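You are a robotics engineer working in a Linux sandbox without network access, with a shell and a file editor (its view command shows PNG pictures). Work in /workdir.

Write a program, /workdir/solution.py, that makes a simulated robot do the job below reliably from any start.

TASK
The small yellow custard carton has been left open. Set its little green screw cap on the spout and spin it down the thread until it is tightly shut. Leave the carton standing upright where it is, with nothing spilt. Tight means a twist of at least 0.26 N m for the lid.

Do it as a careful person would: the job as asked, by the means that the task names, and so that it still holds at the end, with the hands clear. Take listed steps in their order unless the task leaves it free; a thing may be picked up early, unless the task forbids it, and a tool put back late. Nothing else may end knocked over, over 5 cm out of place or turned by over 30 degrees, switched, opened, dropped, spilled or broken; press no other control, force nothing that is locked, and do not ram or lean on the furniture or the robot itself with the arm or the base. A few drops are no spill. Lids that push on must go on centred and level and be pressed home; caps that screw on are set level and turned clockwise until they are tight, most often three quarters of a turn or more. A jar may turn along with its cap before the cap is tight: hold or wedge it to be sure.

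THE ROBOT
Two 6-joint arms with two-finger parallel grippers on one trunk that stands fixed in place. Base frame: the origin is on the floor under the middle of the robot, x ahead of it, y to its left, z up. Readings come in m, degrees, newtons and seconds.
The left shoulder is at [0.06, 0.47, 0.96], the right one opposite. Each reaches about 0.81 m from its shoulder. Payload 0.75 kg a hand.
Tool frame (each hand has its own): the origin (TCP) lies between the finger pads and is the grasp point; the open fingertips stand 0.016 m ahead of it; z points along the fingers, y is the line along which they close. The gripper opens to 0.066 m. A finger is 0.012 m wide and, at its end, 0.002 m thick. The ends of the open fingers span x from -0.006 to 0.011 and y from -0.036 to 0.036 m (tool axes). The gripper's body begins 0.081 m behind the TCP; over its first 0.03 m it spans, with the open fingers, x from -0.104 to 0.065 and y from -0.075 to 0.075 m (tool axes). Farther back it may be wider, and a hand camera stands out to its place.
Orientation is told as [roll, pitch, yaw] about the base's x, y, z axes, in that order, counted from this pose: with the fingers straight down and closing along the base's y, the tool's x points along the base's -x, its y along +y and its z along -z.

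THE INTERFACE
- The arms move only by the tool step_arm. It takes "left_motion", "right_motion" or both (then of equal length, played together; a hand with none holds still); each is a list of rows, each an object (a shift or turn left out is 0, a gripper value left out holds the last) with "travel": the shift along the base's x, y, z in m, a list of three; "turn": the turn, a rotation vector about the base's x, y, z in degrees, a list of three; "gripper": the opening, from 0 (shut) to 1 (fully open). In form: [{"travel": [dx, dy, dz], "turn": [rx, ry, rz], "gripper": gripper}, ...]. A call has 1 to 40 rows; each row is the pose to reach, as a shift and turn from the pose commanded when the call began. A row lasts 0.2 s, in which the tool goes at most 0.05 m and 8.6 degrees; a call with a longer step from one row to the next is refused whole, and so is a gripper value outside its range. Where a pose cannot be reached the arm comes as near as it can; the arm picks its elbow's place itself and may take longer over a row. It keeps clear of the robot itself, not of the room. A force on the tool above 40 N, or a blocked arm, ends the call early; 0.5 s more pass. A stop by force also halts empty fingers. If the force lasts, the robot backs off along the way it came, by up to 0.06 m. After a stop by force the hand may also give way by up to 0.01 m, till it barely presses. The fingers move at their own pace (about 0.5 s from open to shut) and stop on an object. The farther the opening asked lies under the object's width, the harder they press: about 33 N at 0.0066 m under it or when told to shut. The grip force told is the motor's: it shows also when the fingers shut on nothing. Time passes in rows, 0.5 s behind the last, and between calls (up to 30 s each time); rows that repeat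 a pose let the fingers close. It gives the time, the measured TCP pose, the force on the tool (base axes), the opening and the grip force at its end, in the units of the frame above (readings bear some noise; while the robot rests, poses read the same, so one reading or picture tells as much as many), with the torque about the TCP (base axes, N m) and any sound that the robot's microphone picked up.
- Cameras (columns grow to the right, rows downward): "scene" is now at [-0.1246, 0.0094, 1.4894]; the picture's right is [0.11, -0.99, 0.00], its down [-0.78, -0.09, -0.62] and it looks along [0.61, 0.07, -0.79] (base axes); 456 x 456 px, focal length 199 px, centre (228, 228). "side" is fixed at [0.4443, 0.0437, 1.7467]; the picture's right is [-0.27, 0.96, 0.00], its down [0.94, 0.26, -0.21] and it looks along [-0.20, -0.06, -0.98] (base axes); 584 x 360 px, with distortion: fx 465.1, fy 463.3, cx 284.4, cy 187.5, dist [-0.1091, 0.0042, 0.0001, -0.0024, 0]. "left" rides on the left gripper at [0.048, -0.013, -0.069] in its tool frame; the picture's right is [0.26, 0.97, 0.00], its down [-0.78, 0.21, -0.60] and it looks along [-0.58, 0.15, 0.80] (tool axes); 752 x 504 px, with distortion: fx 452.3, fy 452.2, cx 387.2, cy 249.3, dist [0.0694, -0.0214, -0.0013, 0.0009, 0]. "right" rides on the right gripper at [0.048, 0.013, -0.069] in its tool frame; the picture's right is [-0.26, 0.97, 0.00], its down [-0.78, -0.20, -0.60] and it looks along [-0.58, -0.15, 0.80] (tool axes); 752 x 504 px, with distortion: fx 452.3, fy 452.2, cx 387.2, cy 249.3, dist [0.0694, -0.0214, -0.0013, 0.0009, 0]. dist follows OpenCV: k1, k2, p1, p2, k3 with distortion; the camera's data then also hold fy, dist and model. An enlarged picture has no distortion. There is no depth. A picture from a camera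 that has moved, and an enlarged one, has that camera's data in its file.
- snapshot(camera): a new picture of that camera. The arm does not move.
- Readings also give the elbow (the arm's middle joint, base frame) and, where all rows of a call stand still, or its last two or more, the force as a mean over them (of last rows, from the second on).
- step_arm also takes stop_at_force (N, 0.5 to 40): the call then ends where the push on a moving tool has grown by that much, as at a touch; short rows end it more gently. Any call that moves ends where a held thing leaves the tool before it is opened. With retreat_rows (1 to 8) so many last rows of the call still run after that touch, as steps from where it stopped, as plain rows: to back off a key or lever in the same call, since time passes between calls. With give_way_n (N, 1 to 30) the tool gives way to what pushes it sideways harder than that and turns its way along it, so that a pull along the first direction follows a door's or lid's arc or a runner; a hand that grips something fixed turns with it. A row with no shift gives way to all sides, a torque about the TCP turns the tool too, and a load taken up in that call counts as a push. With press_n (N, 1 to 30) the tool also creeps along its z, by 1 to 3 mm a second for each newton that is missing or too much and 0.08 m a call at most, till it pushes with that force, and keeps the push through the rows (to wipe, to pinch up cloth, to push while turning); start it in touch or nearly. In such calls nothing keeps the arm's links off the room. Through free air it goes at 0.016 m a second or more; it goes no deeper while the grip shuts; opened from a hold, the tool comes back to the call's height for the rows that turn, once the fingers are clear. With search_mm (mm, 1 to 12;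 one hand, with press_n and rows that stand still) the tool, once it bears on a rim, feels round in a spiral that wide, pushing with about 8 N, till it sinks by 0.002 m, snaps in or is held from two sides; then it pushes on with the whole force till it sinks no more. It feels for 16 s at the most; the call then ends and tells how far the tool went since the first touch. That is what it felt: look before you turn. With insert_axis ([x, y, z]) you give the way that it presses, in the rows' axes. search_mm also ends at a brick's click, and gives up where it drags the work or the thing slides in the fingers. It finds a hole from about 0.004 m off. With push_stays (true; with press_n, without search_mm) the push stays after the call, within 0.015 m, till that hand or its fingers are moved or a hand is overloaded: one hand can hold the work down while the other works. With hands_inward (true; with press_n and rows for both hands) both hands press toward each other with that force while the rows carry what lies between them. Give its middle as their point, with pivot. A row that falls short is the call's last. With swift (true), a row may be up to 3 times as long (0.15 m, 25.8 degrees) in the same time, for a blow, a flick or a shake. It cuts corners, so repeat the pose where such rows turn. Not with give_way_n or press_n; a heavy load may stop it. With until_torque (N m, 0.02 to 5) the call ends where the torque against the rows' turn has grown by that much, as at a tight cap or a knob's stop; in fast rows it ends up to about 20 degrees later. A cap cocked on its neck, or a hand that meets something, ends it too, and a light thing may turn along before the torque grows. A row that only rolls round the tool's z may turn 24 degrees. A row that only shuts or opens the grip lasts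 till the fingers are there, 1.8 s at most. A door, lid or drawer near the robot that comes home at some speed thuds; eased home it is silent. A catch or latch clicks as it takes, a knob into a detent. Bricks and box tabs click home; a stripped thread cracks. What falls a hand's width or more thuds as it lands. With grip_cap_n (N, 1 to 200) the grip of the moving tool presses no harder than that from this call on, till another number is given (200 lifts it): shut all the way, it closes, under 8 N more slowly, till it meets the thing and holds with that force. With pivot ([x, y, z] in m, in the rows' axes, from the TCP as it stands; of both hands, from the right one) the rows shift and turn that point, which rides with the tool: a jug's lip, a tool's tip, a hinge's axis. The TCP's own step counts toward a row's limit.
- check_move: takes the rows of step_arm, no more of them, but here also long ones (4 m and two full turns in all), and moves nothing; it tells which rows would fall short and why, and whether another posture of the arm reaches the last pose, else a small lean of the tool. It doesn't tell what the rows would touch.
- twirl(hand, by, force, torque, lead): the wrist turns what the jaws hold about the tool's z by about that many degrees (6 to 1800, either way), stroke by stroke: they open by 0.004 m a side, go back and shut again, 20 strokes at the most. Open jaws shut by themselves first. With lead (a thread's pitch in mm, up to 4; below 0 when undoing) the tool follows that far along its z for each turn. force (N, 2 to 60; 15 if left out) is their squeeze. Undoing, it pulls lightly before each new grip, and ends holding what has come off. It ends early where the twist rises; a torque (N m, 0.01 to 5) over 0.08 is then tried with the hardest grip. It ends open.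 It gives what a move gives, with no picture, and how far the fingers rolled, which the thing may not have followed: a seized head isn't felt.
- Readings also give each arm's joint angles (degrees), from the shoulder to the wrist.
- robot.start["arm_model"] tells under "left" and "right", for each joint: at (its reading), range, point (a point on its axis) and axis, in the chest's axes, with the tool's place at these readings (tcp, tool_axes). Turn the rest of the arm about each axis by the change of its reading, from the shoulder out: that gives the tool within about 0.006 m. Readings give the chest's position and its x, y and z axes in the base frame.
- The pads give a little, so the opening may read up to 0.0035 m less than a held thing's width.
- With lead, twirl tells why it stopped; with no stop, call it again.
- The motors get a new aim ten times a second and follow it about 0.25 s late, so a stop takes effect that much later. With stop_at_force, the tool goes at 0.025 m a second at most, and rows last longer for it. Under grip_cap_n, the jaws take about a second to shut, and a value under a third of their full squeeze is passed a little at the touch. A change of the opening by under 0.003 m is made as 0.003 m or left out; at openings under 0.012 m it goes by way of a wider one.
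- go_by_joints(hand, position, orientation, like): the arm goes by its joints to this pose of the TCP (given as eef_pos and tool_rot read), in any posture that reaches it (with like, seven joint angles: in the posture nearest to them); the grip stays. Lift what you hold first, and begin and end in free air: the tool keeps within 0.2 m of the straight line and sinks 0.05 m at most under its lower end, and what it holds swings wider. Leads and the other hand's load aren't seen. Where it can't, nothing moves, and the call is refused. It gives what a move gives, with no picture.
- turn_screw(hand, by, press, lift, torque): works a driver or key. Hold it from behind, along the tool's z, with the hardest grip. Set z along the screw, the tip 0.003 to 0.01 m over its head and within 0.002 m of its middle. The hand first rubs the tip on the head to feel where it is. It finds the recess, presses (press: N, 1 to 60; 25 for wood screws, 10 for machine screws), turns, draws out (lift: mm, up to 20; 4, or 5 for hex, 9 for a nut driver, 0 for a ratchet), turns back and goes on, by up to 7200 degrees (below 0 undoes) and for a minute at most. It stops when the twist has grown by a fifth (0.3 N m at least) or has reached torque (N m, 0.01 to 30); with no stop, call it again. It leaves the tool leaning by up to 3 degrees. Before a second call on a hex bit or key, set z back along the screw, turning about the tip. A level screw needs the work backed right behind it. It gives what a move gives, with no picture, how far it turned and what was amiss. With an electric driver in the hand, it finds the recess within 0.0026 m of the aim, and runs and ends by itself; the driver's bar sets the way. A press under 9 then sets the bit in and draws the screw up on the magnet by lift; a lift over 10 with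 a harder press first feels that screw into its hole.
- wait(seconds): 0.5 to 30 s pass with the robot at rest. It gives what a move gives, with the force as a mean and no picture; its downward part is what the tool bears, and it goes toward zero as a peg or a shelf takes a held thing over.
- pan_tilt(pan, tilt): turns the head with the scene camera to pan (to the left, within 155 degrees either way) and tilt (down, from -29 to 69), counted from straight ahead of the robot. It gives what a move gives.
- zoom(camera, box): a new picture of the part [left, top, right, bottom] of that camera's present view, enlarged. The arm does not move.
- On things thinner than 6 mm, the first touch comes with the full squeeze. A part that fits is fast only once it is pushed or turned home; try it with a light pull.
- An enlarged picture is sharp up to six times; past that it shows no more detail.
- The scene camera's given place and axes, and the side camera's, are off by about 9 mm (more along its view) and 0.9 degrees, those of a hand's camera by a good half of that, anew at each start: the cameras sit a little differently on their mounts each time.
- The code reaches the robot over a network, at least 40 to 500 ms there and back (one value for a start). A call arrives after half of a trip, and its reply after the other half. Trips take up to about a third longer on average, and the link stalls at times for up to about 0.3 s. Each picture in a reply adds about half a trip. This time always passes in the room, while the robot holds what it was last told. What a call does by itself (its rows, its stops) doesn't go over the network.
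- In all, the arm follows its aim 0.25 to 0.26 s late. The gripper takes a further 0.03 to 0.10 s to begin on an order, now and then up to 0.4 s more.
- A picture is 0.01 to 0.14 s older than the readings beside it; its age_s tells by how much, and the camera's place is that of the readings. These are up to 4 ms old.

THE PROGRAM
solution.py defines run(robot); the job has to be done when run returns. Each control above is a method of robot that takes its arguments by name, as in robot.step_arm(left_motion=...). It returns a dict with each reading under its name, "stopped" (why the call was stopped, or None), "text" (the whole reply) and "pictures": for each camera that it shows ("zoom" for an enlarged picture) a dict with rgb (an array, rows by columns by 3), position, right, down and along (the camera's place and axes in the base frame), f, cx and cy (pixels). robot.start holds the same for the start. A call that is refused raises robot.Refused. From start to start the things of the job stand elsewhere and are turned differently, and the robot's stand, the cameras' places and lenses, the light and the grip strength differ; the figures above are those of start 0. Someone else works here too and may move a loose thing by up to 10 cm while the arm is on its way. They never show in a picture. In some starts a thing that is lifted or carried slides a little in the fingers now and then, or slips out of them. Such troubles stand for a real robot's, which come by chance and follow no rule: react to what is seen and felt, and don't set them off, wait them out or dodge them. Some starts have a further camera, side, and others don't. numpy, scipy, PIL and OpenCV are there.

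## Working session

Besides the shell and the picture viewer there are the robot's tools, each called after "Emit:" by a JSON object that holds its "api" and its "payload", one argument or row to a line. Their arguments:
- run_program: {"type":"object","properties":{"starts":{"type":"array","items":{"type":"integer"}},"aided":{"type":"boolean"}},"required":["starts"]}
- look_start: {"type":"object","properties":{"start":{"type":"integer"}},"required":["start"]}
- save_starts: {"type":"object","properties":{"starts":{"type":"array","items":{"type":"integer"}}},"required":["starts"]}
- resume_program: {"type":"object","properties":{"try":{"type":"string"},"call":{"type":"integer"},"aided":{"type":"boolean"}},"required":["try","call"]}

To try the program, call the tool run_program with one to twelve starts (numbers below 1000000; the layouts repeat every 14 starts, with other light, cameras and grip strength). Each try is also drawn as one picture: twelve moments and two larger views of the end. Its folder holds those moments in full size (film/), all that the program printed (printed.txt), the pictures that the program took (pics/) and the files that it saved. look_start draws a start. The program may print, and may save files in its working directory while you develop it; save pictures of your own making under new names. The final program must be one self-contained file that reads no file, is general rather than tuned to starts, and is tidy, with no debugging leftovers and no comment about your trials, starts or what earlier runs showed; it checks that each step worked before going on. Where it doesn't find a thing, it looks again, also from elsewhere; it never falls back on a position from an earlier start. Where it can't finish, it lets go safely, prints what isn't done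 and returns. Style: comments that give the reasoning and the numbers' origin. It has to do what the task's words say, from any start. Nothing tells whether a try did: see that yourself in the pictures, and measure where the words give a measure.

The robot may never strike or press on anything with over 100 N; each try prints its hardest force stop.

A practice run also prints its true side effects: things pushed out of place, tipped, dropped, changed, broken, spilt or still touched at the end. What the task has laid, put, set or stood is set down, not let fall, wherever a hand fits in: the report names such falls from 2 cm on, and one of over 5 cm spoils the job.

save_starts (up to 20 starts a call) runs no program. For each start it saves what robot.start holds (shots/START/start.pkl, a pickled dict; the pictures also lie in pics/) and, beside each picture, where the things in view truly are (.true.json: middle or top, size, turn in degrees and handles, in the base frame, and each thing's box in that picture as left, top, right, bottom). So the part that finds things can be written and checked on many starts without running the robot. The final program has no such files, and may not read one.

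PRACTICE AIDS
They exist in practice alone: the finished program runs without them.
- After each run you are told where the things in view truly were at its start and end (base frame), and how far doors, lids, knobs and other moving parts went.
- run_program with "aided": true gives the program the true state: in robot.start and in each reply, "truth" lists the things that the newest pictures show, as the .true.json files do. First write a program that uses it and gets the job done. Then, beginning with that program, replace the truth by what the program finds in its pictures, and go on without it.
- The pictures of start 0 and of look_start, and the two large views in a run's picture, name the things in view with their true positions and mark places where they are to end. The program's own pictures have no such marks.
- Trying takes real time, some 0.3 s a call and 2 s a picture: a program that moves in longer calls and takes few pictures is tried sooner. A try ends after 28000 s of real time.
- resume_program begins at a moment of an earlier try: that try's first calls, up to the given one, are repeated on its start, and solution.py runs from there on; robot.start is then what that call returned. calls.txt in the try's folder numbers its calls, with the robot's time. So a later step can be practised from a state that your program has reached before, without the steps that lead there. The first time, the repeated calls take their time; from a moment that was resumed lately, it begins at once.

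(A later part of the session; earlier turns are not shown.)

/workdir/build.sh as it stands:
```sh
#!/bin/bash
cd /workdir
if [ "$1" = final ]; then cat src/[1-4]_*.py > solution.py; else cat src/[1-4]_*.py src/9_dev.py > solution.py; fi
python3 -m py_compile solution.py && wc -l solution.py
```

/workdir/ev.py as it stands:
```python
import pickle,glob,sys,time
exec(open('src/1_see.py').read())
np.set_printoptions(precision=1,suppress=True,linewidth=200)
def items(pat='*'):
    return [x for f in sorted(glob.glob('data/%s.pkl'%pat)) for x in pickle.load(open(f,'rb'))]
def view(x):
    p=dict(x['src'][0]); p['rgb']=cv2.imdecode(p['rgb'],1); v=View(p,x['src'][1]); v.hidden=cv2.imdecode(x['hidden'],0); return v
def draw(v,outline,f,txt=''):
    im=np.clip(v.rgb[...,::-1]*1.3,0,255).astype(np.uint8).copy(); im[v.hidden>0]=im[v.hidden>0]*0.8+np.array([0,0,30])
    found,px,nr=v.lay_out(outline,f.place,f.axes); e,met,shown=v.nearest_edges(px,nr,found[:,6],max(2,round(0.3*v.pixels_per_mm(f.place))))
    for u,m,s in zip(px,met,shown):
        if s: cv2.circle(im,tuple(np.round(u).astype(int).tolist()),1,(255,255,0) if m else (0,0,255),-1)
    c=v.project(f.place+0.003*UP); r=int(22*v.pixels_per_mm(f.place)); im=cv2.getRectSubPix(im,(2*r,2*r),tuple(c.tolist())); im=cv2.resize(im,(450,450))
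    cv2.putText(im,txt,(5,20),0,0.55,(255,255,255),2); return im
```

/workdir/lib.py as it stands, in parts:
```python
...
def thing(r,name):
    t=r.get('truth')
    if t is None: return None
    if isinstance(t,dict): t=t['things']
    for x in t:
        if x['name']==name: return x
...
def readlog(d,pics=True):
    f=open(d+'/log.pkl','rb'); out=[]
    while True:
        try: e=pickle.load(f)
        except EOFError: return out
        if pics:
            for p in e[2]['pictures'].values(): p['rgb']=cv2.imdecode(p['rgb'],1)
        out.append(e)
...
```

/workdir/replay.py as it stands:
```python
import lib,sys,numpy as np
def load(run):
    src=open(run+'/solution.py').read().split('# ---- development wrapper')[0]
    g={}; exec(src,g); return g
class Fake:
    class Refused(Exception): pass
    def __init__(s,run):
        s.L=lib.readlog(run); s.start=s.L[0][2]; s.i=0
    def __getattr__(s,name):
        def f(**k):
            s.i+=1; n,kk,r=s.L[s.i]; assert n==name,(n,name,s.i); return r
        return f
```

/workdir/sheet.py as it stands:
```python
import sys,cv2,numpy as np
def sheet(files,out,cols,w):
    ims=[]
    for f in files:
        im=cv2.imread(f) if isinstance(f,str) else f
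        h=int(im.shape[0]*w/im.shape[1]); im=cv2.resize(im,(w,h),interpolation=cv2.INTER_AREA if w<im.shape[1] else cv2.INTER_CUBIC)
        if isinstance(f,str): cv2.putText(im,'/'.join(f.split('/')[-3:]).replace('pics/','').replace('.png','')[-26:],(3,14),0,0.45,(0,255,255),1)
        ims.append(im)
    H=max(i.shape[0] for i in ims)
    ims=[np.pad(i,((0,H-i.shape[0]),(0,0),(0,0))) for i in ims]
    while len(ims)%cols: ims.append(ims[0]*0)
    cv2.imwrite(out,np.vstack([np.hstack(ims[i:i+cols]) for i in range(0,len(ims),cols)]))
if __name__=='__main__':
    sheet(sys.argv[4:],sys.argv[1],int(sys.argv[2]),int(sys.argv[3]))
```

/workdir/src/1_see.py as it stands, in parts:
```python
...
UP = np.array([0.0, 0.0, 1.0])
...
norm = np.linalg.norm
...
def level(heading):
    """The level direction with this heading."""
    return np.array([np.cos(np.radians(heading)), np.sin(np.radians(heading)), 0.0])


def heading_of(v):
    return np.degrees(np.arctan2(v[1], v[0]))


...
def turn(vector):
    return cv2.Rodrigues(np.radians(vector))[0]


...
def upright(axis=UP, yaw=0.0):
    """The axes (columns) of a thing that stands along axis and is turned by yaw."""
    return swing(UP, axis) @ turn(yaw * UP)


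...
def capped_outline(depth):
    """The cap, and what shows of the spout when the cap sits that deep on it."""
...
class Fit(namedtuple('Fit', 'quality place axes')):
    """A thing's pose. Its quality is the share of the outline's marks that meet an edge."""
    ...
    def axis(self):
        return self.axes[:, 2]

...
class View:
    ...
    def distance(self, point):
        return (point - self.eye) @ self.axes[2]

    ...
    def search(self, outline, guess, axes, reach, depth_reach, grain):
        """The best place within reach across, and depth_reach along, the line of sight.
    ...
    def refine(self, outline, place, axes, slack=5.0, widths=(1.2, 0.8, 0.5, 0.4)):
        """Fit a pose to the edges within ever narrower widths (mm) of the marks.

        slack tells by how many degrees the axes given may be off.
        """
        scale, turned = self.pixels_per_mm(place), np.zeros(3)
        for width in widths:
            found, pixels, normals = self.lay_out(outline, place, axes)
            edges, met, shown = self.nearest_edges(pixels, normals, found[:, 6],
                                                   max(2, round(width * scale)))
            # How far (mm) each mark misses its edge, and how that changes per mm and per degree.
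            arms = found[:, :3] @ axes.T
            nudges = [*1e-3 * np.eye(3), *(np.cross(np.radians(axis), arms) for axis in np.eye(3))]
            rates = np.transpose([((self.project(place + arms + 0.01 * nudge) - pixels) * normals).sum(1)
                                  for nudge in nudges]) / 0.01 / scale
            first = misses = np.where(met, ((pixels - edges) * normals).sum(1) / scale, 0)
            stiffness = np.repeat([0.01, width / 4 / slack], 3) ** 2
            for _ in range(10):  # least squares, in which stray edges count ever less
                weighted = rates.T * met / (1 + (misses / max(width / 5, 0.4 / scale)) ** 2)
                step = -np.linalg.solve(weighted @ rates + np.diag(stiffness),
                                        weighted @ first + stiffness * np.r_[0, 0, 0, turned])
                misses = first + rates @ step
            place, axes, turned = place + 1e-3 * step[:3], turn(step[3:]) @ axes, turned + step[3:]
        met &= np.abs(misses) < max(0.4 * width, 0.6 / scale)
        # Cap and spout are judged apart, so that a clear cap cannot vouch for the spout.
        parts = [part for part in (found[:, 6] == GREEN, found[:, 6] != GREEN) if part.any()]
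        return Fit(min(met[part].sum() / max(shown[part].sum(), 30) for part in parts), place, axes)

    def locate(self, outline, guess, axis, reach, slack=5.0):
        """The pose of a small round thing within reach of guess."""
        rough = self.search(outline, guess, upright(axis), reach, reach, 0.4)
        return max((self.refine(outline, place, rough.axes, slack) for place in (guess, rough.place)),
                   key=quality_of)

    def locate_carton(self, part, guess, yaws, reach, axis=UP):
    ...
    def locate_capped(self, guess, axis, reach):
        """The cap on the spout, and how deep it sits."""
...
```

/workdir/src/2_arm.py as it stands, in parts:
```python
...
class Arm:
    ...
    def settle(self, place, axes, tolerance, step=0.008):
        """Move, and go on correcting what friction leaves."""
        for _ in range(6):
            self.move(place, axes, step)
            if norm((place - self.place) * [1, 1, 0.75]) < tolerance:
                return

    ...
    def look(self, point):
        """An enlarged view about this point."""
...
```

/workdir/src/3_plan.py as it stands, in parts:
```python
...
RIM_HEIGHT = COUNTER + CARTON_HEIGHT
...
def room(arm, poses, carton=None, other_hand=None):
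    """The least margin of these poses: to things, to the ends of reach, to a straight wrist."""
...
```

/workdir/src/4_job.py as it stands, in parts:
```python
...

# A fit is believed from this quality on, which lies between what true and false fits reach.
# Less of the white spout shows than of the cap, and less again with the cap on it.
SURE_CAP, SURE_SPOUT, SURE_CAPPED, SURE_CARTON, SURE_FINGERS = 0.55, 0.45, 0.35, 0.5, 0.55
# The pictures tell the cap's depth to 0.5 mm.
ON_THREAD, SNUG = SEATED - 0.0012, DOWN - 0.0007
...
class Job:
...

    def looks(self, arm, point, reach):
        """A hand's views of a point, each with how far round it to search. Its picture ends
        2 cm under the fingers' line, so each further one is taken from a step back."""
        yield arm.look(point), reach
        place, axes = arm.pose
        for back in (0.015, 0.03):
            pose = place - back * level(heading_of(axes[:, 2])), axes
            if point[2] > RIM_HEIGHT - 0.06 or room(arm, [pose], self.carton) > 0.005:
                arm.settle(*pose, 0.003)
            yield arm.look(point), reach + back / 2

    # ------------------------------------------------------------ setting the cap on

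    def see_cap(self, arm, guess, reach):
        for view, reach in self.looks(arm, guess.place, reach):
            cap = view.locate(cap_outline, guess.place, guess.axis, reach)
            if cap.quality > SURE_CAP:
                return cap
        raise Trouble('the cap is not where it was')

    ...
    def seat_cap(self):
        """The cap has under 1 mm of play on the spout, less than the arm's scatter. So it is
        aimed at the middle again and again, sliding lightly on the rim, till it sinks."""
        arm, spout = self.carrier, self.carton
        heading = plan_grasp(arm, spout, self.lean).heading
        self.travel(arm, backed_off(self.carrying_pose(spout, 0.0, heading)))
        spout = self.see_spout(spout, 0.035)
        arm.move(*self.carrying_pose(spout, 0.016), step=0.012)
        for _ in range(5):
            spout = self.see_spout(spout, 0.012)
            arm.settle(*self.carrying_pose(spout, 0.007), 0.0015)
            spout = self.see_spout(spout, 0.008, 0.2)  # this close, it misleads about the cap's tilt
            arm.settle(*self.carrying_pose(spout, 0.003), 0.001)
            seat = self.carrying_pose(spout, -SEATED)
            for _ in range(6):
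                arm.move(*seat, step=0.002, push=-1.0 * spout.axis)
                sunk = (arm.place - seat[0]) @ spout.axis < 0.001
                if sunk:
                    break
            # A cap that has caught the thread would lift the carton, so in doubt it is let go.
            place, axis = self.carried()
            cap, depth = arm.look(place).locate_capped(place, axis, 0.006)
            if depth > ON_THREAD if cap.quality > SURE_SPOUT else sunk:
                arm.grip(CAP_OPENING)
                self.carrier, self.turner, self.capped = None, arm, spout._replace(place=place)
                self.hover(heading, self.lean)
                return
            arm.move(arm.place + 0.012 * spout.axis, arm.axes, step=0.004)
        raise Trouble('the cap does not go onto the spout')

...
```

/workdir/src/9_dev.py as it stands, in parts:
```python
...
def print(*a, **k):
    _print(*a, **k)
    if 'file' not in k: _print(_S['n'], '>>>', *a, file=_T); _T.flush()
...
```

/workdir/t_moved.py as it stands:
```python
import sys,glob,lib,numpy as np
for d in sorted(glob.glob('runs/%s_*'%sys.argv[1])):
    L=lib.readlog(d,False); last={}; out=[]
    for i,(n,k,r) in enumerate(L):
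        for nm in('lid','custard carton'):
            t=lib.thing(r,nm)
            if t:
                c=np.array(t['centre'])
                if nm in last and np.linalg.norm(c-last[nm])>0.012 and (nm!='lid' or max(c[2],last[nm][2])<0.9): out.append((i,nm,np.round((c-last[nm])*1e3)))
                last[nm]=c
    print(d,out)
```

```bash
cd /workdir; cat > t_turn.py <<'E'
import numpy as np,lib,sys
for run in sys.argv[1:]:
    L=lib.readlog('runs/'+run,False); t=0; rel=None; out=[]; last=None
    for i,(n,k,r) in enumerate(L):
        a,b=lib.thing(r,'lid'),lib.thing(r,'custard carton')
        if a and b and 1.01<a['centre'][2]<1.0255 and np.linalg.norm(np.subtract(a['centre'],b['centre'])[:2])<0.012:
            x=a['yaw']-b['yaw']; t+=0 if rel is None else (rel-x+180)%360-180; rel=x
            if last is None or abs(t-last)>2: out.append('%d:%d(z%.1f,c%d)'%(i,t,1e3*(a['centre'][2]-b['centre'][2]),b['yaw'])); last=t
    print(run,*out)
E
python3 t_turn.py 026_start33 026_start36 026_start27 026_start21; grep "follow.*gap 26" runs/026_start33/trace.txt runs/026_start36/trace.txt | cut -c14-170 | awk 'NR%2==1'; python3 show.py runs/026_start38 23 25 34 36 45 54
```

```text
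026_start33 41:0(z68.0,c126) 62:63(z67.0,c121) 77:119(z66.0,c109) 92:183(z66.0,c105) 122:251(z64.0,c102) 137:285(z64.0,c94)
026_start36 28:0(z67.0,c-173) 48:67(z67.0,c-177) 66:137(z66.0,c-179) 81:202(z65.0,c178) 96:260(z65.0,c165) 144:284(z64.0,c83)
026_start27 28:0(z67.0,c40) 63:40(z68.0,c41) 79:84(z66.0,c42) 100:127(z67.0,c42) 117:170(z65.0,c42) 133:213(z65.0,c42) 149:254(z65.0,c42) 165:266(z65.0,c42)
026_start21 32:0(z67.0,c-1) 55:63(z67.0,c-6) 72:124(z66.0,c-12) 87:185(z65.0,c-18) 102:245(z64.0,c-24) 117:249(z64.0,c-83) 148:270(z64.0,c-89)
t33/trace.txt:62   L follow [ 439.9  171.1 1035.7] [-72  35  -2] gap 26.1 eff [0.  5.  0.6 0.3 0.7] 0.13 tz 0.30 lid [ 438  169 1024] y43 t2 cus [436 169 957
t33/trace.txt:77   L follow [ 435.8  175.  1035.9] [-72  35  -3] gap 26.1 eff [-0.2  4.3 -0.1  0.1  0.4] 0.01 tz 0.22 lid [ 435  171 1023] y-25 t2 cus [433 1
t33/trace.txt:92   L follow [ 434.4  175.9 1033.5] [-70  36  -3] gap 26.1 eff [-0.1  4.2  0.3  0.3  0.7] 0.18 tz 0.28 lid [ 433  173 1023] y-93 t2 cus [431 1
t33/trace.txt:122   L follow [ 429.4  174.9 1032.7] [-72  34  -2] gap 26.1 eff [-0.9  4.2  0.1  0.3  0.8] 0.24 tz 0.24 lid [ 428  172 1021] y-164 t1 cus [428
t33/trace.txt:137   L follow [ 429.1  173.1 1032.6] [-68  36  -6] gap 26.1 eff [-1.2  3.7 -0.1 -0.   0.7] -0.42 tz 0.75 lid [ 426  175 1021] y154 t1 cus [426
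t33/trace.txt:180   L follow [ 431.9  170.2 1033.3] [-6 36  2] gap 26.1 eff [ 0.1  4.  -1.1 -0.4  0.5] -0.10 tz -0.25 lid [ 430  165 1022] y-174 t2 cus [429 
t36/trace.txt:48   L follow [ 426.6  195.1 1039.6] [-73  36   0] gap 26.4 eff [-0.5  4.4  0.3  0.3  0.4] 0.12 tz 0.20 lid [ 426  194 1024] y40 t1 cus [425 19
t36/trace.txt:66   L follow [ 424.6  195.4 1037.3] [-74  36   1] gap 26.4 eff [-0.2  4.8  0.2  0.2  0.4] 0.11 tz 0.15 lid [ 424  195 1023] y-32 t1 cus [424 1
t36/trace.txt:81   L follow [ 423.2  195.1 1037.2] [-70  37   0] gap 26.1 eff [-0.6  4.5  0.4  0.4  0.4] 0.18 tz 0.19 lid [ 422  195 1022] y-100 t1 cus [421 
t36/trace.txt:96   L follow [ 427.6  198.4 1037.1] [-72  36   0] gap 26.1 eff [0.4 4.4 0.4 0.4 0.5] 0.21 tz 0.20 lid [ 427  197 1022] y-171 t2 cus [426 198 9
t36/trace.txt:111   L follow [ 427.9  198.8 1035.5] [-72  36   1] gap 26.4 eff [1.  3.8 0.3 0.3 0.7] 0.16 tz 0.33 lid [ 428  197 1021] y118 t1 cus [428 197 9
t36/trace.txt:144   L follow [ 427.1  198.5 1036.3] [-70  37  -1] gap 26.1 eff [-0.5  3.  -0.3  0.   0.7] -0.36 tz 0.73 lid [ 426  199 1021] y83 t1 cus [425 
t36/trace.txt:159   L follow [ 426.3  198.6 1033.6] [-67  35  -2] gap 26.1 eff [-1.8  2.9  0.   0.1  0.7] -0.27 tz 0.66 lid [ 425  200 1021] y83 t0 cus [425 
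t36/trace.txt:185   L follow [ 421.3  187.2 1033.3] [-4 36  3] gap 26.1 eff [-0.2  3.8 -0.7 -0.4  0.4] -0.11 tz -0.21 lid [ 424  189 1021] y153 t1 cus [425 1
t36/trace.txt:198   L follow [ 421.8  189.2 1032. ] [-3 35  2] gap 26.4 eff [-0.4  3.6 -0.9 -0.3  0.3] -0.10 tz -0.17 lid [ 426  190 1021] y-171 t1 cus [426 
```

View /workdir/v/a.png

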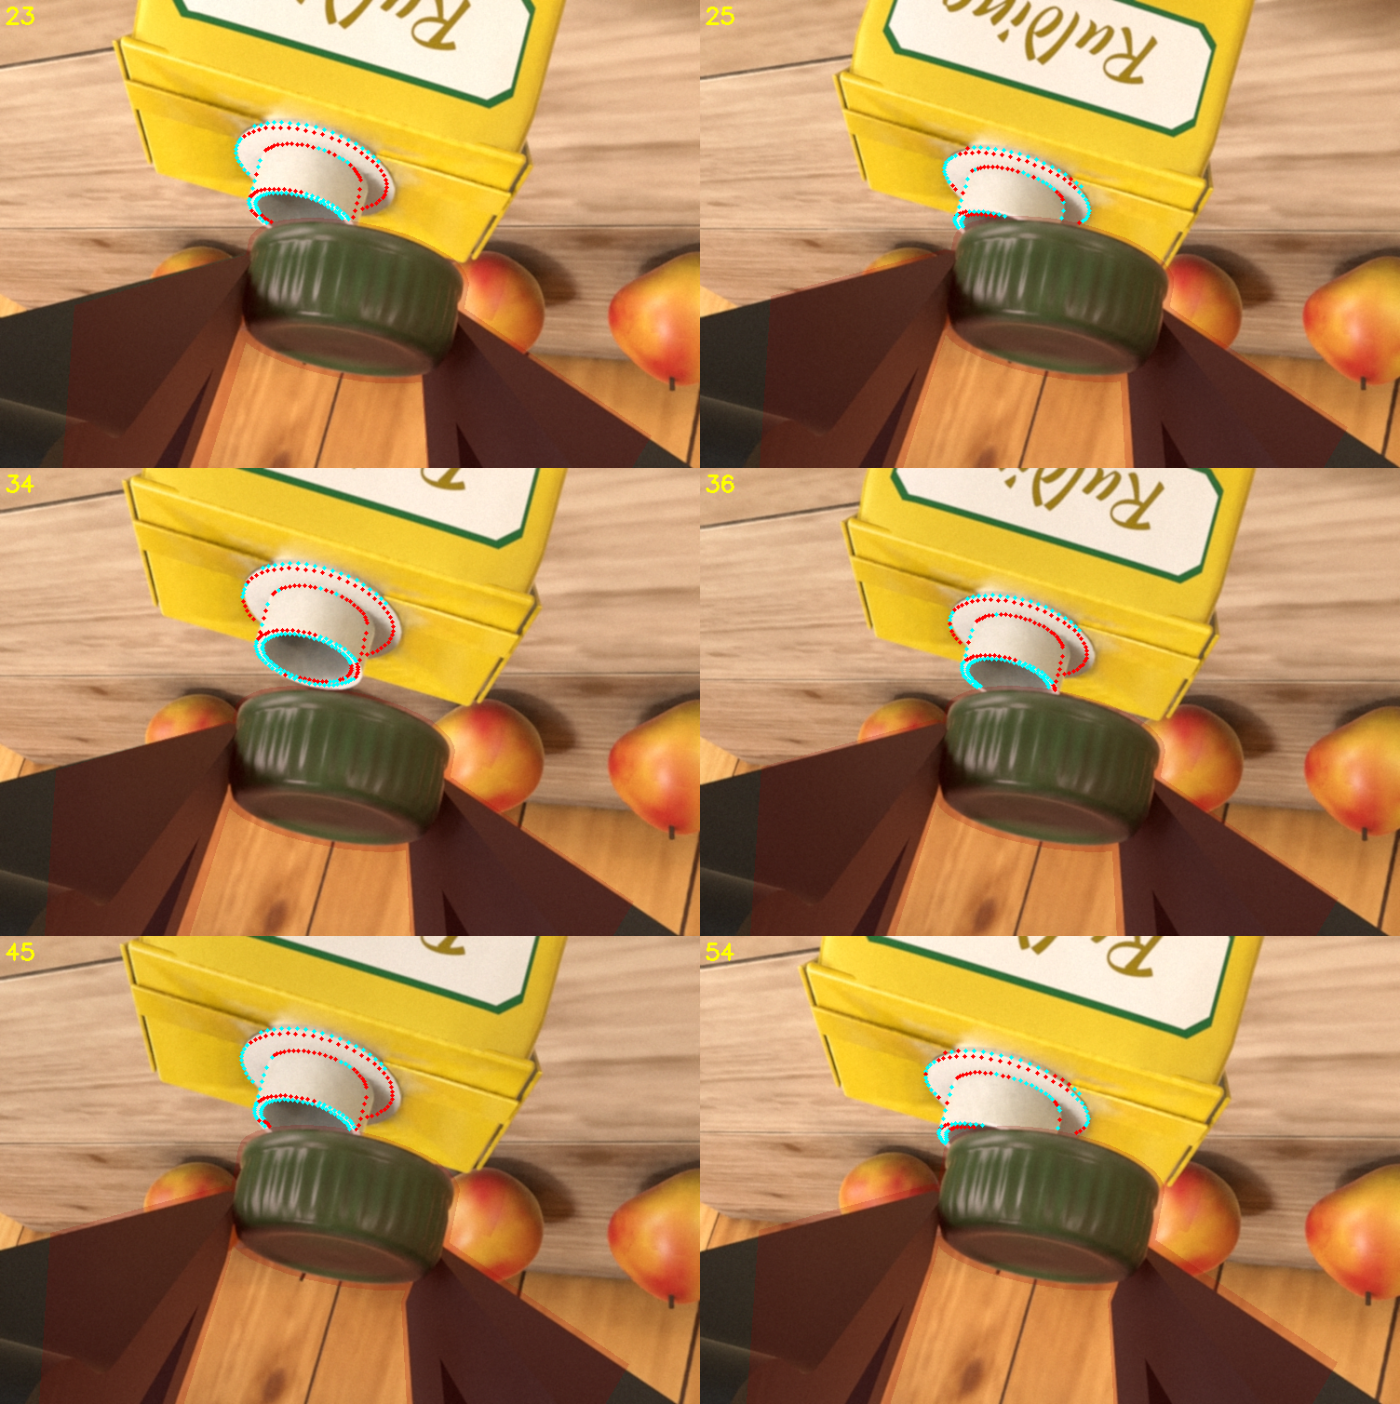

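```bash
cd /workdir; sed -n '/^142/,/^17[0-1]/p' runs/026_start27/trace.txt | grep "grip\|follow\|==" | cut -c1-170; cat collect.py; cat ev1.py; ls data; du -sh data runs
```

```text
148   L grip [ 526.7  168.7 1027.7] [-29  53   0] gap 26.1 eff [-0.4  2.  -0.8  0.1  0.5] 0.03 tz -0.06 lid [ 527  161 1022] y-97 t0 cus [527 161 956] y42 t0
149   L follow [ 524.5  165.4 1032.9] [-68  55  -6] gap 26.1 eff [-1.2  4.6  0.7  0.2  0.8] 0.09 tz 0.61 lid [ 527  161 1021] y-138 t0 cus [527 161 956] y42 t0
150   L follow [ 524.6  165.3 1032.6] [-69  54  -6] gap 26.1 eff [ 0.5  0.2 -1.  -0.2  0. ] -0.13 tz 0.07 lid [ 527  161 1021] y-138 t0 cus [527 161 956] y42 t0
151   L grip [ 524.4  166.3 1030.8] [-70  54  -5] gap 46.4 eff [ 0.  -0.6 -1.2 -0.1  0.2] -0.09 tz 0.18 lid [ 527  161 1021] y-138 t0 cus [527 161 956] y42 t0
154 == turn_cap -29.0 -74.0 55
164   L grip [ 527.5  168.4 1026.7] [-29  53   0] gap 26.1 eff [ 0.2  0.1  0.5 -0.1 -0.1] -0.11 tz 0.02 lid [ 527  161 1021] y-138 t0 cus [527 161 956] y42 t0
165   L follow [ 524.6  166.7 1030.5] [-68  55  -7] gap 26.1 eff [-0.3  5.   0.8 -0.2  0.8] -0.14 tz 0.76 lid [ 527  161 1021] y-150 t0 cus [527 161 956] y42 t0
166   L follow [ 524.7  166.7 1030.2] [-68  55  -6] gap 26.1 eff [-0.3  0.1 -1.1 -0.2  0.4] -0.15 tz 0.41 lid [ 527  161 1021] y-149 t0 cus [527 161 957] y42 t0
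167   L grip [ 524.6  168.  1028.4] [-70  54  -5] gap 46.0 eff [ 0.1 -0.4 -1.2  0.1 -0. ] 0.05 tz -0.05 lid [ 527  161 1021] y-149 t0 cus [527 161 957] y42 t0
"""collect the inputs of the top-level fits from logged runs -> data/<run>.pkl"""
import sys,pickle,os,cv2,lib
from replay import *
from multiprocessing import Pool
def one(run):
    g=load('runs/'+run); F=Fake('runs/'+run); V=g['View']; out=[]; g['print']=lambda *a:None
    oi=V.__init__
    def init(self,p,shift=0.0):
        oi(self,p,shift); p=dict(p); p['rgb']=cv2.imencode('.png',p['rgb'])[1]; self.src=(p,shift)
    V.__init__=init; st={'d':0}
    def wrap(name):
        ol=getattr(V,name)
        def lc(self,*args,**kw):
            st['d']+=1; r=ol(self,*args,**kw); st['d']-=1
            if st['d']: return r
            a,b=lib.thing(F.L[F.i][2],'lid'),lib.thing(F.L[F.i][2],'custard carton'); true=None
            if name=='locate_capped' and a and b and a['centre'][2]<1.0255:
                rel=a['yaw']-b['yaw']
                st['t']=st.get('t',0)+((st.get('rel',rel)-rel+180)%360-180); st['rel']=rel; true=4.6+st['t']/90
            f=r[0] if name=='locate_capped' else None if name=='carton_yaw' else r
            out.append(dict(run=run,call=F.i,name=name,src=self.src,hidden=cv2.imencode('.png',self.hidden)[1],args=[x.__name__ if callable(x) else x for x in args],
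                q=f and f.quality,place=f and f.place,axes=f and f.axes,depth=r[1] if name=='locate_capped' else r if name=='carton_yaw' else None,true=true,carton=b,lid=a)); return r
        setattr(V,name,lc)
    for n in('locate','locate_capped','locate_carton','carton_yaw'): wrap(n)
    try: g['run'](F)
    except (IndexError,AssertionError): pass
    pickle.dump(out,open('data/%s.pkl'%run,'wb')); return len(out)
if __name__=='__main__':
    os.makedirs('data',exist_ok=True)
    with Pool(2) as p: print(p.map(one,sys.argv[1:]))
exec(open('ev.py').read())
from multiprocessing import Pool
X=items(sys.argv[1] if len(sys.argv)>1 else '*')
if len(sys.argv)>2: X=[x for x in X if x['name']==sys.argv[2]]
def f(i):
    x=X[i]; t=time.process_time(); r=getattr(view(x),x['name'])(*[globals()[a] if isinstance(a,str) else a for a in x['args']])
    if x['name']=='carton_yaw': return 1,wrap(r-x['depth'],180),0,time.process_time()-t
    fit,d=r if x['name']=='locate_capped' else (r,0)
    return fit.quality,d*1e3,norm(fit.place-x['place'])*1e3,time.process_time()-t
with Pool(2) as p: R=p.map(f,range(len(X)))
e=np.array([r[1]-x['true'] for r,x in zip(R,X) if x['true']]+[0]); print(len(e),np.percentile(e,[0,1,5,25,50,75,95,99,100]).round(2).tolist())
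key=lambda x:x['args'][0] if x['name']=='locate' else x['name']
for k in sorted(set(map(key,X))):
    S=[(r,x) for r,x in zip(R,X) if key(x)==k]
    print(k,len(S),'time %.2f'%np.mean([r[3] for r,x in S]),'q',np.percentile([r[0] for r,x in S],[0,10,50]).round(2).tolist(),'old',np.percentile([x['q'] or 1 for r,x in S],[0,10,50]).round(2).tolist())
    for r,x in S:
        if k=='carton_yaw':
            if abs(r[1])>2: print('  ',x['run'],x['call'],'%.0f %.0f'%(x['depth'],r[1]),x['carton'] and x['carton']['yaw']%180)
        elif (x['true'] and abs(r[1]-x['true'])>0.4) or r[2]>(1.5 if k!='locate_capped' else 5) or r[0]<0.42 or r[0]<x['q']-0.15: print('  ',x['run'],x['call'],'q %.2f (%.2f) moved %.1f'%(r[0],x['q'],r[2]),'d %.1f true %.1f'%(r[1],x['true']) if x['true'] else '')
019_start2.pkl
020_start1.pkl
020_start10.pkl
020_start8.pkl
020_start9.pkl
moves_025.pk
102M	data
2.7G	runs
```

```bash
cd /workdir; sed -i 's/with Pool(2) as p: print(p.map(one,sys.argv\[1:\]))/with Pool(2) as p: print(p.map(one,sys.argv[1:],1))/' collect.py; time OMP_NUM_THREADS=1 python3 collect.py $(cd runs; ls -d 026_* 025_start{15,17,18,19,20,23,24,25,26}); df -h /workdir | tail -1
```

```text
[102, 79, 74, 110, 100, 100, 204, 126, 81, 108, 78, 113, 68, 92, 110, 103, 47, 94, 100]
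/dev/vda        252G  4.9G   77G   6% /
real	6m52.293s
user	12m49.370s
sys	0m9.833s
```

```bash
cd /workdir; cat > t_ls.py <<'E'
exec(open('ev.py').read())
X=items('02[56]*')
sp=[x for x in X if x['name']=='locate' and x['args'][0]=='spout_outline']; cp=[x for x in X if x['name']=='locate_capped']
pickle.dump(sp,open('data/x_spout.pk','wb'))
print(len(sp),[(x['run'][4:],x['call'],round(x['q'],2)) for x in sp if x['q']<0.62])
e=np.array([x['depth']*1e3-x['true'] for x in cp if x['true']]); print(len(e),np.percentile(e,[0,1,5,25,50,75,95,99,100]).round(2).tolist())
bad=[x for x in cp if x['true'] and abs(x['depth']*1e3-x['true'])>0.45]
print([(x['run'][4:],x['call'],round(x['q'],2),round(x['depth']*1e3-x['true'],1)) for x in bad])
pickle.dump(bad+[x for x in cp if x['true'] and abs(x['depth']*1e3-x['true'])<=0.45][::8],open('data/x_capped.pk','wb'))
import sheet
sheet.sheet([draw(view(x),capped_outline(x['depth']),Fit(0,x['place'],x['axes']),'%s %d d%.1f t%.1f'%(x['run'][4:],x['call'],x['depth']*1e3,x['true'])) for x in bad[::max(1,len(bad)//6)][:6]],'v/a.png',3,450)
E
python3 t_ls.py
```

```text
78 [('start15', 21, np.float64(0.13)), ('start38', 23, np.float64(0.38)), ('start38', 25, np.float64(0.36)), ('start38', 27, np.float64(0.15)), ('start38', 34, np.float64(0.41)), ('start38', 36, np.float64(0.42)), ('start38', 38, np.float64(0.17)), ('start38', 45, np.float64(0.39)), ('start38', 47, np.float64(0.14)), ('start38', 49, np.float64(0.11)), ('start38', 54, np.float64(0.33)), ('start38', 56, np.float64(0.14)), ('start38', 58, np.float64(0.17)), ('start38', 65, np.float64(0.38)), ('start38', 67, np.float64(0.32)), ('start38', 69, np.float64(0.17)), ('start38', 76, np.float64(0.39)), ('start38', 78, np.float64(0.35)), ('start38', 80, np.float64(0.13)), ('start40', 26, np.float64(0.12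))]
712 [-0.32, -0.22, -0.16, -0.07, -0.01, 0.06, 0.24, 0.71, 0.96]
[('start15', 39, np.float64(0.47), np.float64(0.7)), ('start15', 56, np.float64(0.46), np.float64(0.7)), ('start15', 79, np.float64(0.42), np.float64(0.6)), ('start15', 93, np.float64(0.42), np.float64(0.7)), ('start15', 101, np.float64(0.47), np.float64(0.7)), ('start19', 36, np.float64(0.51), np.float64(0.7)), ('start19', 38, np.float64(0.51), np.float64(0.7)), ('start23', 46, np.float64(0.49), np.float64(0.7)), ('start27', 68, np.float64(0.49), np.float64(1.0)), ('start27', 70, np.float64(0.46), np.float64(1.0)), ('start27', 109, np.float64(0.51), np.float64(0.7)), ('start27', 122, np.float64(0.5), np.float64(0.9)), ('start27', 124, np.float64(0.51), np.float64(0.9)), ('start27', 126, np.float64(0.42), np.float64(0.9)), ('start29', 46, np.float64(0.44), np.float64(0.7)), ('start29', 76, np.float64(0.52), np.float64(0.6)), ('start29', 94, np.float64(0.48), np.float64(0.5)), ('start37', 63, np.float64(0.43), np.float64(0.7)), ('start41', 41, np.float64(0.51), np.float64(0.7)), ('start41', 59, np.float64(0.5), np.float64(0.7)), ('start41', 63, np.float64(0.44), np.float64(0.7)), ('start41', 97, np.float64(0.51), np.float64(0.5))]
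```

View /workdir/v/a.png

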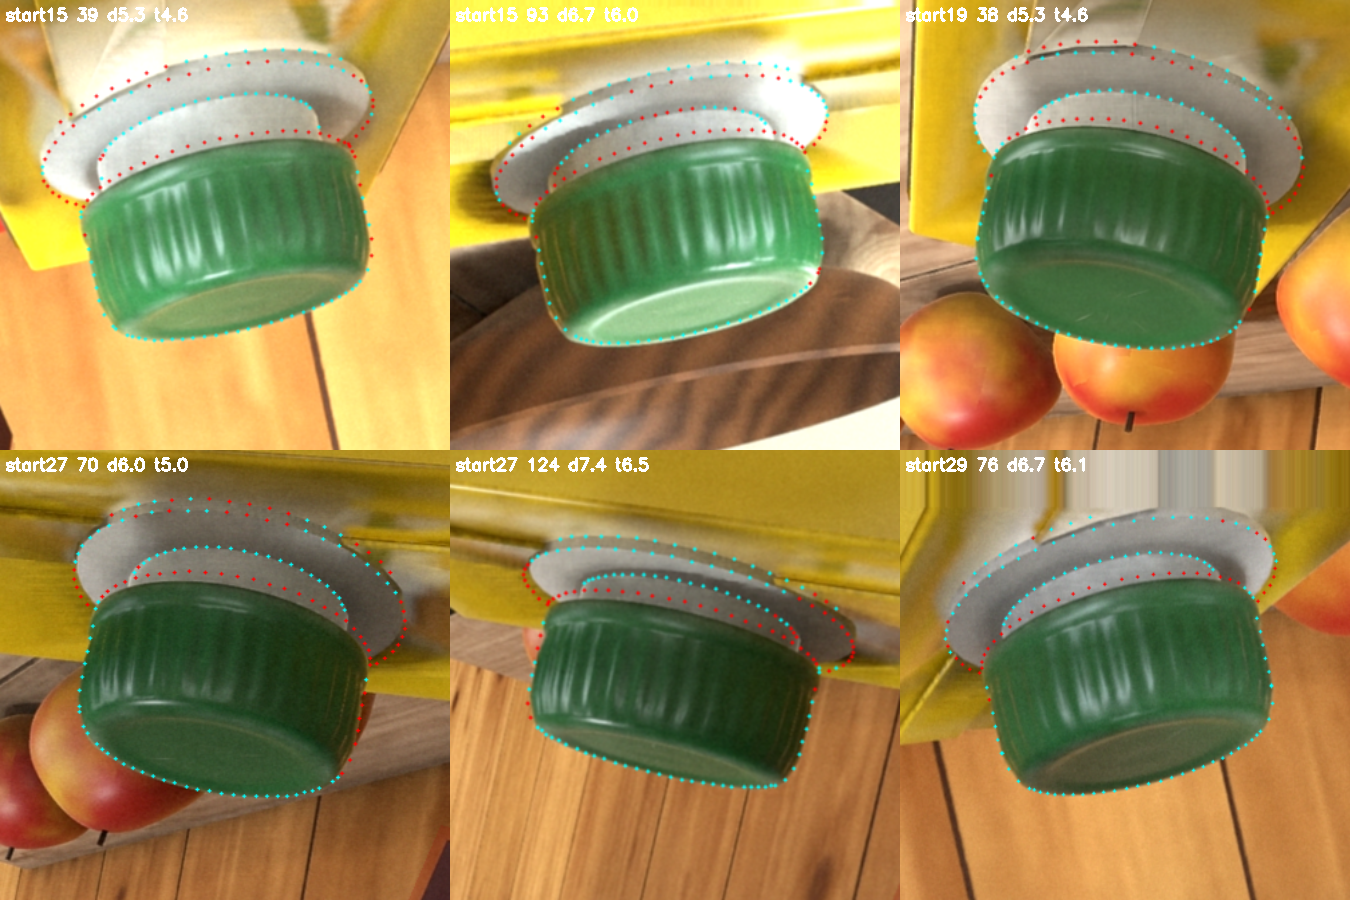

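```bash
cd /workdir; cat > t_sp.py <<'E'
exec(open('ev.py').read())
from multiprocessing import Pool
X=pickle.load(open('data/x_spout.pk','rb'))
X=[x for x in X if x['q']<0.7]+[x for x in X if x['q']>=0.7][::6]
def f(i):
    x=X[i]; v=view(x); _,guess,axis,reach=x['args'][:4]; o=spout_outline; out=[]
    rough=v.search(o,guess,upright(axis),reach,reach,0.4)
    a=v.refine(o,rough.place,rough.axes); out.append(a)
    out.append(v.refine(o,rough.place,rough.axes,5,(2.4,1.8,1.2,0.8,0.5,0.4)))
    out.append(max((v.refine(o,v.eye+(rough.place-v.eye)*s,rough.axes) for s in(0.92,0.96,1,1.04,1.08)),key=quality_of))
    R=[v.search(o,rough.place,upright(turn(t*v.axes[0])@axis),0.004,0.012,0.4) for t in(-6,0,6)]
    out.append(max((v.refine(o,r.place,r.axes) for r in R),key=quality_of))
    return '%s %d rough %.2f %s '%(x['run'][4:],x['call'],rough.quality,rough.place*1e3)+' | '.join('%.2f %s %s'%(r.quality,np.round(r.place*1e3).astype(int),np.round(r.axis[:2]*57.3).astype(int)) for r in out)
with Pool(2) as p: print('\n'.join(p.map(f,range(len(X)))))
E
OMP_NUM_THREADS=1 python3 t_sp.py
```

```text
start15 21 rough 0.19 [ 585.3  -36.9 1019. ] 0.13 [ 585  -37 1019] [-2 -1] | 0.15 [ 575  -41 1025] [ 2 -4] | 0.15 [ 578  -38 1023] [-1 -1] | 0.15 [ 581  -38 1024] [7 3]
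start15 23 rough 0.23 [ 526.2  -26.8 1023. ] 0.64 [ 527  -26 1022] [-1  0] | 0.64 [ 527  -26 1022] [-1  0] | 0.65 [ 527  -26 1022] [-1  0] | 0.51 [ 525  -27 1023] [1 3]
start19 25 rough 0.62 [ 440.7  170.4 1018.3] 0.68 [ 441  171 1018] [ 1 -2] | 0.68 [ 441  171 1018] [ 1 -2] | 0.69 [ 441  171 1018] [ 1 -2] | 0.68 [ 441  171 1018] [ 1 -2]
start19 27 rough 0.47 [ 440.2  169.8 1018.1] 0.64 [ 441  170 1018] [ 1 -2] | 0.64 [ 441  170 1018] [ 1 -2] | 0.66 [ 441  170 1018] [ 1 -2] | 0.64 [ 441  170 1018] [ 1 -2]
start36 26 rough 0.44 [ 426.9  191.4 1023.5] 0.69 [ 427  191 1024] [-1  0] | 0.69 [ 427  191 1024] [-1  0] | 0.73 [ 427  191 1024] [-1  0] | 0.71 [ 427  191 1024] [-1  0]
start38 23 rough 0.34 [ 455.   106.8 1021.1] 0.38 [ 454  108 1022] [-1 -3] | 0.63 [ 447  114 1026] [-4 -3] | 0.63 [ 447  114 1026] [-4 -3] | 0.64 [ 447  114 1026] [-4 -3]
start38 25 rough 0.26 [ 454.5  107.9 1022.5] 0.36 [ 448  114 1027] [ 0 -6] | 0.55 [ 447  114 1027] [-4 -3] | 0.55 [ 447  114 1027] [-4 -3] | 0.55 [ 447  114 1027] [-4 -3]
start38 27 rough 0.28 [462.8  70.3 988.3] 0.15 [459  75 991] [ 4 -2] | 0.16 [460  75 990] [ 3 -3] | 0.16 [459  75 991] [ 3 -2] | 0.18 [460  74 990] [ 3 -4]
start38 34 rough 0.48 [ 458.   105.6 1020. ] 0.41 [ 454  108 1022] [-3 -1] | 0.67 [ 448  114 1026] [-4 -3] | 0.69 [ 448  114 1026] [-4 -3] | 0.67 [ 448  114 1026] [-4 -3]
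start38 36 rough 0.37 [ 457.2  105.5 1021.3] 0.42 [ 455  107 1023] [-3 -1] | 0.61 [ 448  114 1027] [-4 -3] | 0.62 [ 448  114 1027] [-4 -3] | 0.64 [ 448  114 1027] [-4 -3]
start38 38 rough 0.25 [465.   72.9 988.1] 0.17 [459  80 993] [ 3 -6] | 0.16 [460  77 991] [ 5 -3] | 0.17 [459  80 993] [ 3 -6] | 0.18 [459  77 991] [ 6 -4]
start38 45 rough 0.34 [ 457.9  105.6 1019.9] 0.39 [ 455  108 1022] [-1 -3] | 0.62 [ 448  114 1027] [-4 -3] | 0.62 [ 448  114 1027] [-4 -3] | 0.62 [ 448  114 1027] [-4 -3]
start38 47 rough 0.23 [ 490.6  143.  1017.1] 0.14 [ 484  146 1020] [ 0 -3] | 0.13 [ 484  146 1020] [ 0 -3] | 0.15 [ 484  146 1020] [ 0 -3] | 0.13 [ 493  142 1015] [ 4 -4]
start38 49 rough 0.25 [464.4  73.3 988.1] 0.11 [458  79 993] [ 3 -1] | 0.15 [462  75 989] [ 4 -3] | 0.15 [474  62 980] [ 2 -2] | 0.13 [457  78 992] [ 7 -3]
start38 54 rough 0.25 [ 454.4  106.9 1021.9] 0.33 [ 447  113 1027] [ 0 -5] | 0.58 [ 446  114 1027] [-4 -3] | 0.59 [ 447  114 1027] [-4 -3] | 0.58 [ 447  114 1027] [-4 -3]
start38 56 rough 0.25 [456.9  76.9 991.9] 0.14 [454  79 993] [ 3 -1] | 0.16 [457  76 991] [ 4 -3] | 0.14 [453  81 995] [ 0 -3] | 0.16 [454  80 993] [ 5 -4]
start38 58 rough 0.28 [462.3  69.4 990.3] 0.17 [460  73 992] [ 1 -4] | 0.16 [460  73 992] [ 1 -4] | 0.18 [457  75 993] [ 1 -6] | 0.17 [467  66 988] [ 2 -2]
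start38 65 rough 0.43 [ 460.1  103.1 1019.2] 0.39 [ 454  108 1023] [-2 -2] | 0.60 [ 448  114 1027] [-4 -3] | 0.66 [ 448  114 1027] [-4 -3] | 0.41 [ 454  108 1023] [-3 -1]
start38 67 rough 0.31 [ 456.5  105.2 1021.7] 0.32 [ 449  112 1026] [ 0 -2] | 0.60 [ 447  113 1027] [-4 -3] | 0.62 [ 447  113 1027] [-4 -3] | 0.62 [ 447  113 1027] [-4 -3]
start38 69 rough 0.26 [464.   70.2 988.7] 0.17 [460  74 991] [ 2 -4] | 0.15 [460  73 991] [ 3 -3] | 0.17 [460  74 991] [ 2 -4] | 0.16 [460  74 991] [ 3 -4]
start38 76 rough 0.40 [ 457.6  105.  1020.4] 0.39 [ 454  108 1023] [-1 -2] | 0.65 [ 447  114 1027] [-4 -3] | 0.67 [ 447  114 1027] [-4 -3] | 0.66 [ 447  114 1027] [-4 -3]
start38 78 rough 0.25 [ 456.2  104.6 1021.3] 0.35 [ 447  113 1027] [-1 -5] | 0.52 [ 447  113 1027] [-4 -3] | 0.54 [ 447  113 1027] [-4 -3] | 0.54 [ 447  113 1027] [-4 -3]
start38 80 rough 0.27 [464.6  70.8 989.1] 0.13 [456  79 995] [ 0 -1] | 0.15 [458  76 992] [ 5 -3] | 0.15 [482  53 977] [3 0] | 0.15 [458  75 993] [ 5 -3]
start40 26 rough 0.21 [ 417.1   66.7 1031.6] 0.12 [ 418   69 1031] [ 1 -2] | 0.12 [ 417   67 1032] [2 0] | 0.15 [ 411   59 1036] [1 3] | 0.18 [ 411   57 1038] [5 6]
start15 25 rough 0.39 [ 526.8  -26.  1022.1] 0.72 [ 526  -26 1023] [-1  0] | 0.72 [ 526  -26 1023] [-1  0] | 0.72 [ 526  -26 1023] [-1  0] | 0.72 [ 526  -26 1023] [-1  0]
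start18 24 rough 0.44 [ 475.1   88.8 1022.7] 0.79 [ 475   89 1023] [2 0] | 0.79 [ 475   89 1023] [2 0] | 0.81 [ 475   89 1023] [2 0] | 0.79 [ 475   89 1023] [2 0]
start23 23 rough 0.58 [ 548.7  108.5 1013.1] 0.84 [ 545  110 1015] [-1 -4] | 0.84 [ 545  110 1015] [-1 -4] | 0.85 [ 545  110 1015] [-1 -4] | 0.84 [ 545  110 1015] [-1 -4]
start25 21 rough 0.54 [ 407.   184.3 1021.1] 0.86 [ 407  185 1022] [2 2] | 0.86 [ 407  185 1022] [2 2] | 0.86 [ 407  185 1022] [2 2] | 0.86 [ 407  185 1022] [2 2]
start25 52 rough 0.42 [ 409.5  186.3 1023.4] 0.78 [ 409  186 1024] [2 2] | 0.78 [ 409  186 1024] [2 2] | 0.79 [ 409  186 1024] [2 2] | 0.78 [ 409  186 1024] [2 2]
start21 27 rough 0.42 [ 397.5  191.9 1016.9] 0.77 [ 398  192 1017] [ 2 -3] | 0.77 [ 398  192 1017] [ 2 -3] | 0.80 [ 398  192 1017] [ 2 -3] | 0.77 [ 398  192 1017] [ 2 -3]
start29 30 rough 0.34 [ 527.1  -25.6 1021.6] 0.76 [ 526  -26 1023] [0 1] | 0.76 [ 526  -26 1023] [0 1] | 0.78 [ 526  -26 1023] [0 1] | 0.78 [ 526  -26 1023] [0 1]
start33 31 rough 0.43 [ 440.2  169.6 1018.5] 0.80 [ 441  169 1018] [ 1 -1] | 0.80 [ 441  169 1018] [ 1 -1] | 0.81 [ 441  169 1018] [ 1 -1] | 0.80 [ 441  169 1018] [ 1 -1]
start40 28 rough 0.33 [ 409.5   45.8 1011.9] 0.83 [ 411   48 1010] [4 2] | 0.83 [ 411   48 1010] [4 2] | 0.83 [ 411   48 1010] [4 2] | 0.82 [ 411   48 1010] [4 2]
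```

```bash
cd /workdir; python3 - <<'E'
def edit(p,pairs):
    s=open(p).read()
    for a,b in pairs:
        if isinstance(a,tuple): a=s[s.index(a[0]):s.index(a[1])]
        assert s.count(a)==1,(s.count(a),a); s=s.replace(a,b)
    open(p,'w').write(s)
edit('src/1_see.py',[
('''        return max((self.refine(outline, place, rough.axes, slack) for place in (guess, rough.place)),
                   key=quality_of)
''','''        # A tilt of a few degrees makes the search mistake the distance.
        seeds = [self.eye + (rough.place - self.eye) * share for share in (0.92, 0.96, 1, 1.04, 1.08)]
        return max((self.refine(outline, seed, rough.axes, slack) for seed in [guess] + seeds),
                   key=quality_of)
'''),
('''        return Fit(min(met[part].sum() / max(shown[part].sum(), 30) for part in parts), place, axes)
''','''        shares = [met[part].sum() / max(shown[part].sum(), 30) for part in parts]
        return Fit(np.prod(shares) ** (1 / len(shares)), place, axes)
'''),
])
E
cat > t_cp.py <<'E'
exec(open('ev.py').read())
from multiprocessing import Pool
X=pickle.load(open('data/x_capped.pk','rb'))+[x for x in items('025_start25') if x['name']=='locate_capped' and x['q']<0.3]+[x for x in items('020_start9') if x['name']=='locate_capped'][:12]
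def f(i):
    x=X[i]; t=time.process_time(); fit,d=view(x).locate_capped(*x['args']); return fit.quality,d*1e3,time.process_time()-t,norm(fit.place-x['place'])*1e3
with Pool(2) as p: R=p.map(f,range(len(X)))
e=np.array([r[1]-x['true'] for r,x in zip(R,X) if x['true']]); print(len(e),np.percentile(e,[0,1,5,25,50,75,95,99,100]).round(2).tolist(),'time',np.mean([r[2] for r in R]),np.percentile([r[0] for r in R],[5,10,50]).round(2).tolist())
for r,x in zip(R,X):
    if not x['true'] or abs(r[1]-x['true'])>0.3 or r[0]<0.62: print(x['run'],x['call'],'q %.2f (%.2f) d %.1f'%(r[0],x['q'],r[1]),x['true'] and round(x['true'],1),'moved %.1f'%r[3])
E
OMP_NUM_THREADS=1 python3 t_cp.py
```

```text
115 [-0.23, -0.2, -0.14, -0.06, -0.01, 0.05, 0.13, 0.61, 2.78] time 0.9136404142393164 [0.52, 0.6, 0.7]
025_start15 39 q 0.58 (0.47) d 4.5 4.6 moved 1.3
025_start15 79 q 0.61 (0.42) d 6.0 6.0 moved 0.6
025_start15 93 q 0.57 (0.42) d 6.0 6.0 moved 0.7
025_start15 101 q 0.61 (0.47) d 6.0 6.0 moved 0.3
025_start19 38 q 0.59 (0.51) d 4.6 4.6 moved 0.8
025_start20 38 q 0.61 (0.46) d 4.7 4.6 moved 0.1
025_start20 105 q 0.58 (0.56) d 6.8 6.7 moved 0.1
025_start24 217 q 0.61 (0.52) d 7.5 7.6 moved 0.0
026_start29 48 q 0.58 (0.45) d 4.6 4.6 moved 0.3
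026_start33 48 q 0.60 (0.52) d 4.6 4.6 moved 0.1
025_start25 35 q 0.23 (0.04) d -0.1 None moved 0.0
025_start25 48 q 0.33 (0.10) d 7.9 None moved 0.0
020_start9 38 q 0.17 (0.10) d 4.6 4.6 moved 15.0
020_start9 39 q 0.23 (0.03) d 5.3 4.6 moved 3.2
020_start9 41 q 0.23 (0.14) d 7.4 4.6 moved 34.2
020_start9 42 q 0.11 (0.00) d 4.6 4.6 moved 4.3
```

```bash
cd /workdir; cat > ed.py <<'E'
def edit(p,pairs):
    s=open(p).read()
    for a,b in pairs:
        if isinstance(a,tuple): a=s[s.index(a[0]):s.index(a[1])]
        assert s.count(a)==1,(s.count(a),a); s=s.replace(a,b)
    open(p,'w').write(s)
E
python3 - <<'E'
from ed import edit
edit('src/4_job.py',[
(("# A fit is believed","# The pictures tell"),'''# A fit is believed from this quality on, which lies between what true and false fits reach.
# Less of the white spout shows than of the cap.
SURE, SURE_SPOUT = 0.5, 0.45
'''),
("if depth > ON_THREAD if cap.quality > SURE_SPOUT else sunk:","if depth > ON_THREAD if cap.quality > SURE else sunk:"),
(("    def looks(self","    # ------------------------------------------------------------ setting the cap on"),'''    def looks(self, arm, point, reach):
        """A hand's views of a point, each with how far round it to search.

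        Its picture ends 2 cm under the fingers' line, which a step back mends; a held cap may
        hide the point, which a step up mends.
        """
        yield arm.look(point), reach
        place, axes = arm.pose
        carton = self.carton if point[2] < RIM_HEIGHT - 0.06 else None
        for back, up in ((0.015, 0.0), (0.03, 0.0), (0.0, 0.015)):
            pose = place - back * level(heading_of(axes[:, 2])) + up * UP, axes
            if room(arm, [pose], carton) > 0.005:
                arm.settle(*pose, 0.003)
            yield arm.look(point), reach + 0.012

'''),
])
s=open('src/4_job.py').read()
import re
s=re.sub(r'SURE_(CAPPED|CAP|CARTON|FINGERS)\b','SURE',s); open('src/4_job.py','w').write(s)
E
./build.sh; grep -n "SURE" src/*.py; python3 t_moved.py '0[012][0-9]' 2>&1 | grep -v "\[\]" | cut -c1-200 | tail; cat > t_slide.py <<'E'
import sys,glob,lib,numpy as np
for d in sorted(glob.glob('runs/%s_*'%sys.argv[1])):
    L=lib.readlog(d,False); out=[]; 
    for i,(n,k,r) in enumerate(L[:60]):
        t=lib.thing(r,'lid')
        for h in('left','right'):
            if t and h+'_finger_gap' in r and abs(r[h+'_finger_gap']-0.026)<0.003 and not(1.015<t['centre'][2]<1.03):
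                p,R=lib.pose(r,h); out.append(round(np.linalg.norm(t['centre']-p)*1e3))
    print(d[5:],out[:14])
E
```

```text
1397 solution.py
src/4_job.py:7:SURE, SURE_SPOUT = 0.5, 0.45
src/4_job.py:77:            if arm.calibration < SURE:
src/4_job.py:112:                if fit.quality > SURE:  # at this range, height tells distance better than size
src/4_job.py:167:            if cap.quality > SURE:
src/4_job.py:196:        if cap.quality < SURE:
src/4_job.py:255:            if spout.quality > SURE_SPOUT:
src/4_job.py:281:            if depth > ON_THREAD if cap.quality > SURE else sunk:
src/4_job.py:325:            if cap.quality > SURE:
src/4_job.py:448:                if fit.quality > SURE:
src/4_job.py:499:        if min(arm.calibration for arm in self.arms) < SURE:
Traceback (most recent call last):
  File "/workdir/t_moved.py", line 3, in <module>
  File "/workdir/lib.py", line 57, in readlog
FileNotFoundError: [Errno 2] No such file or directory: 'runs/002_start0/log.pkl'
```

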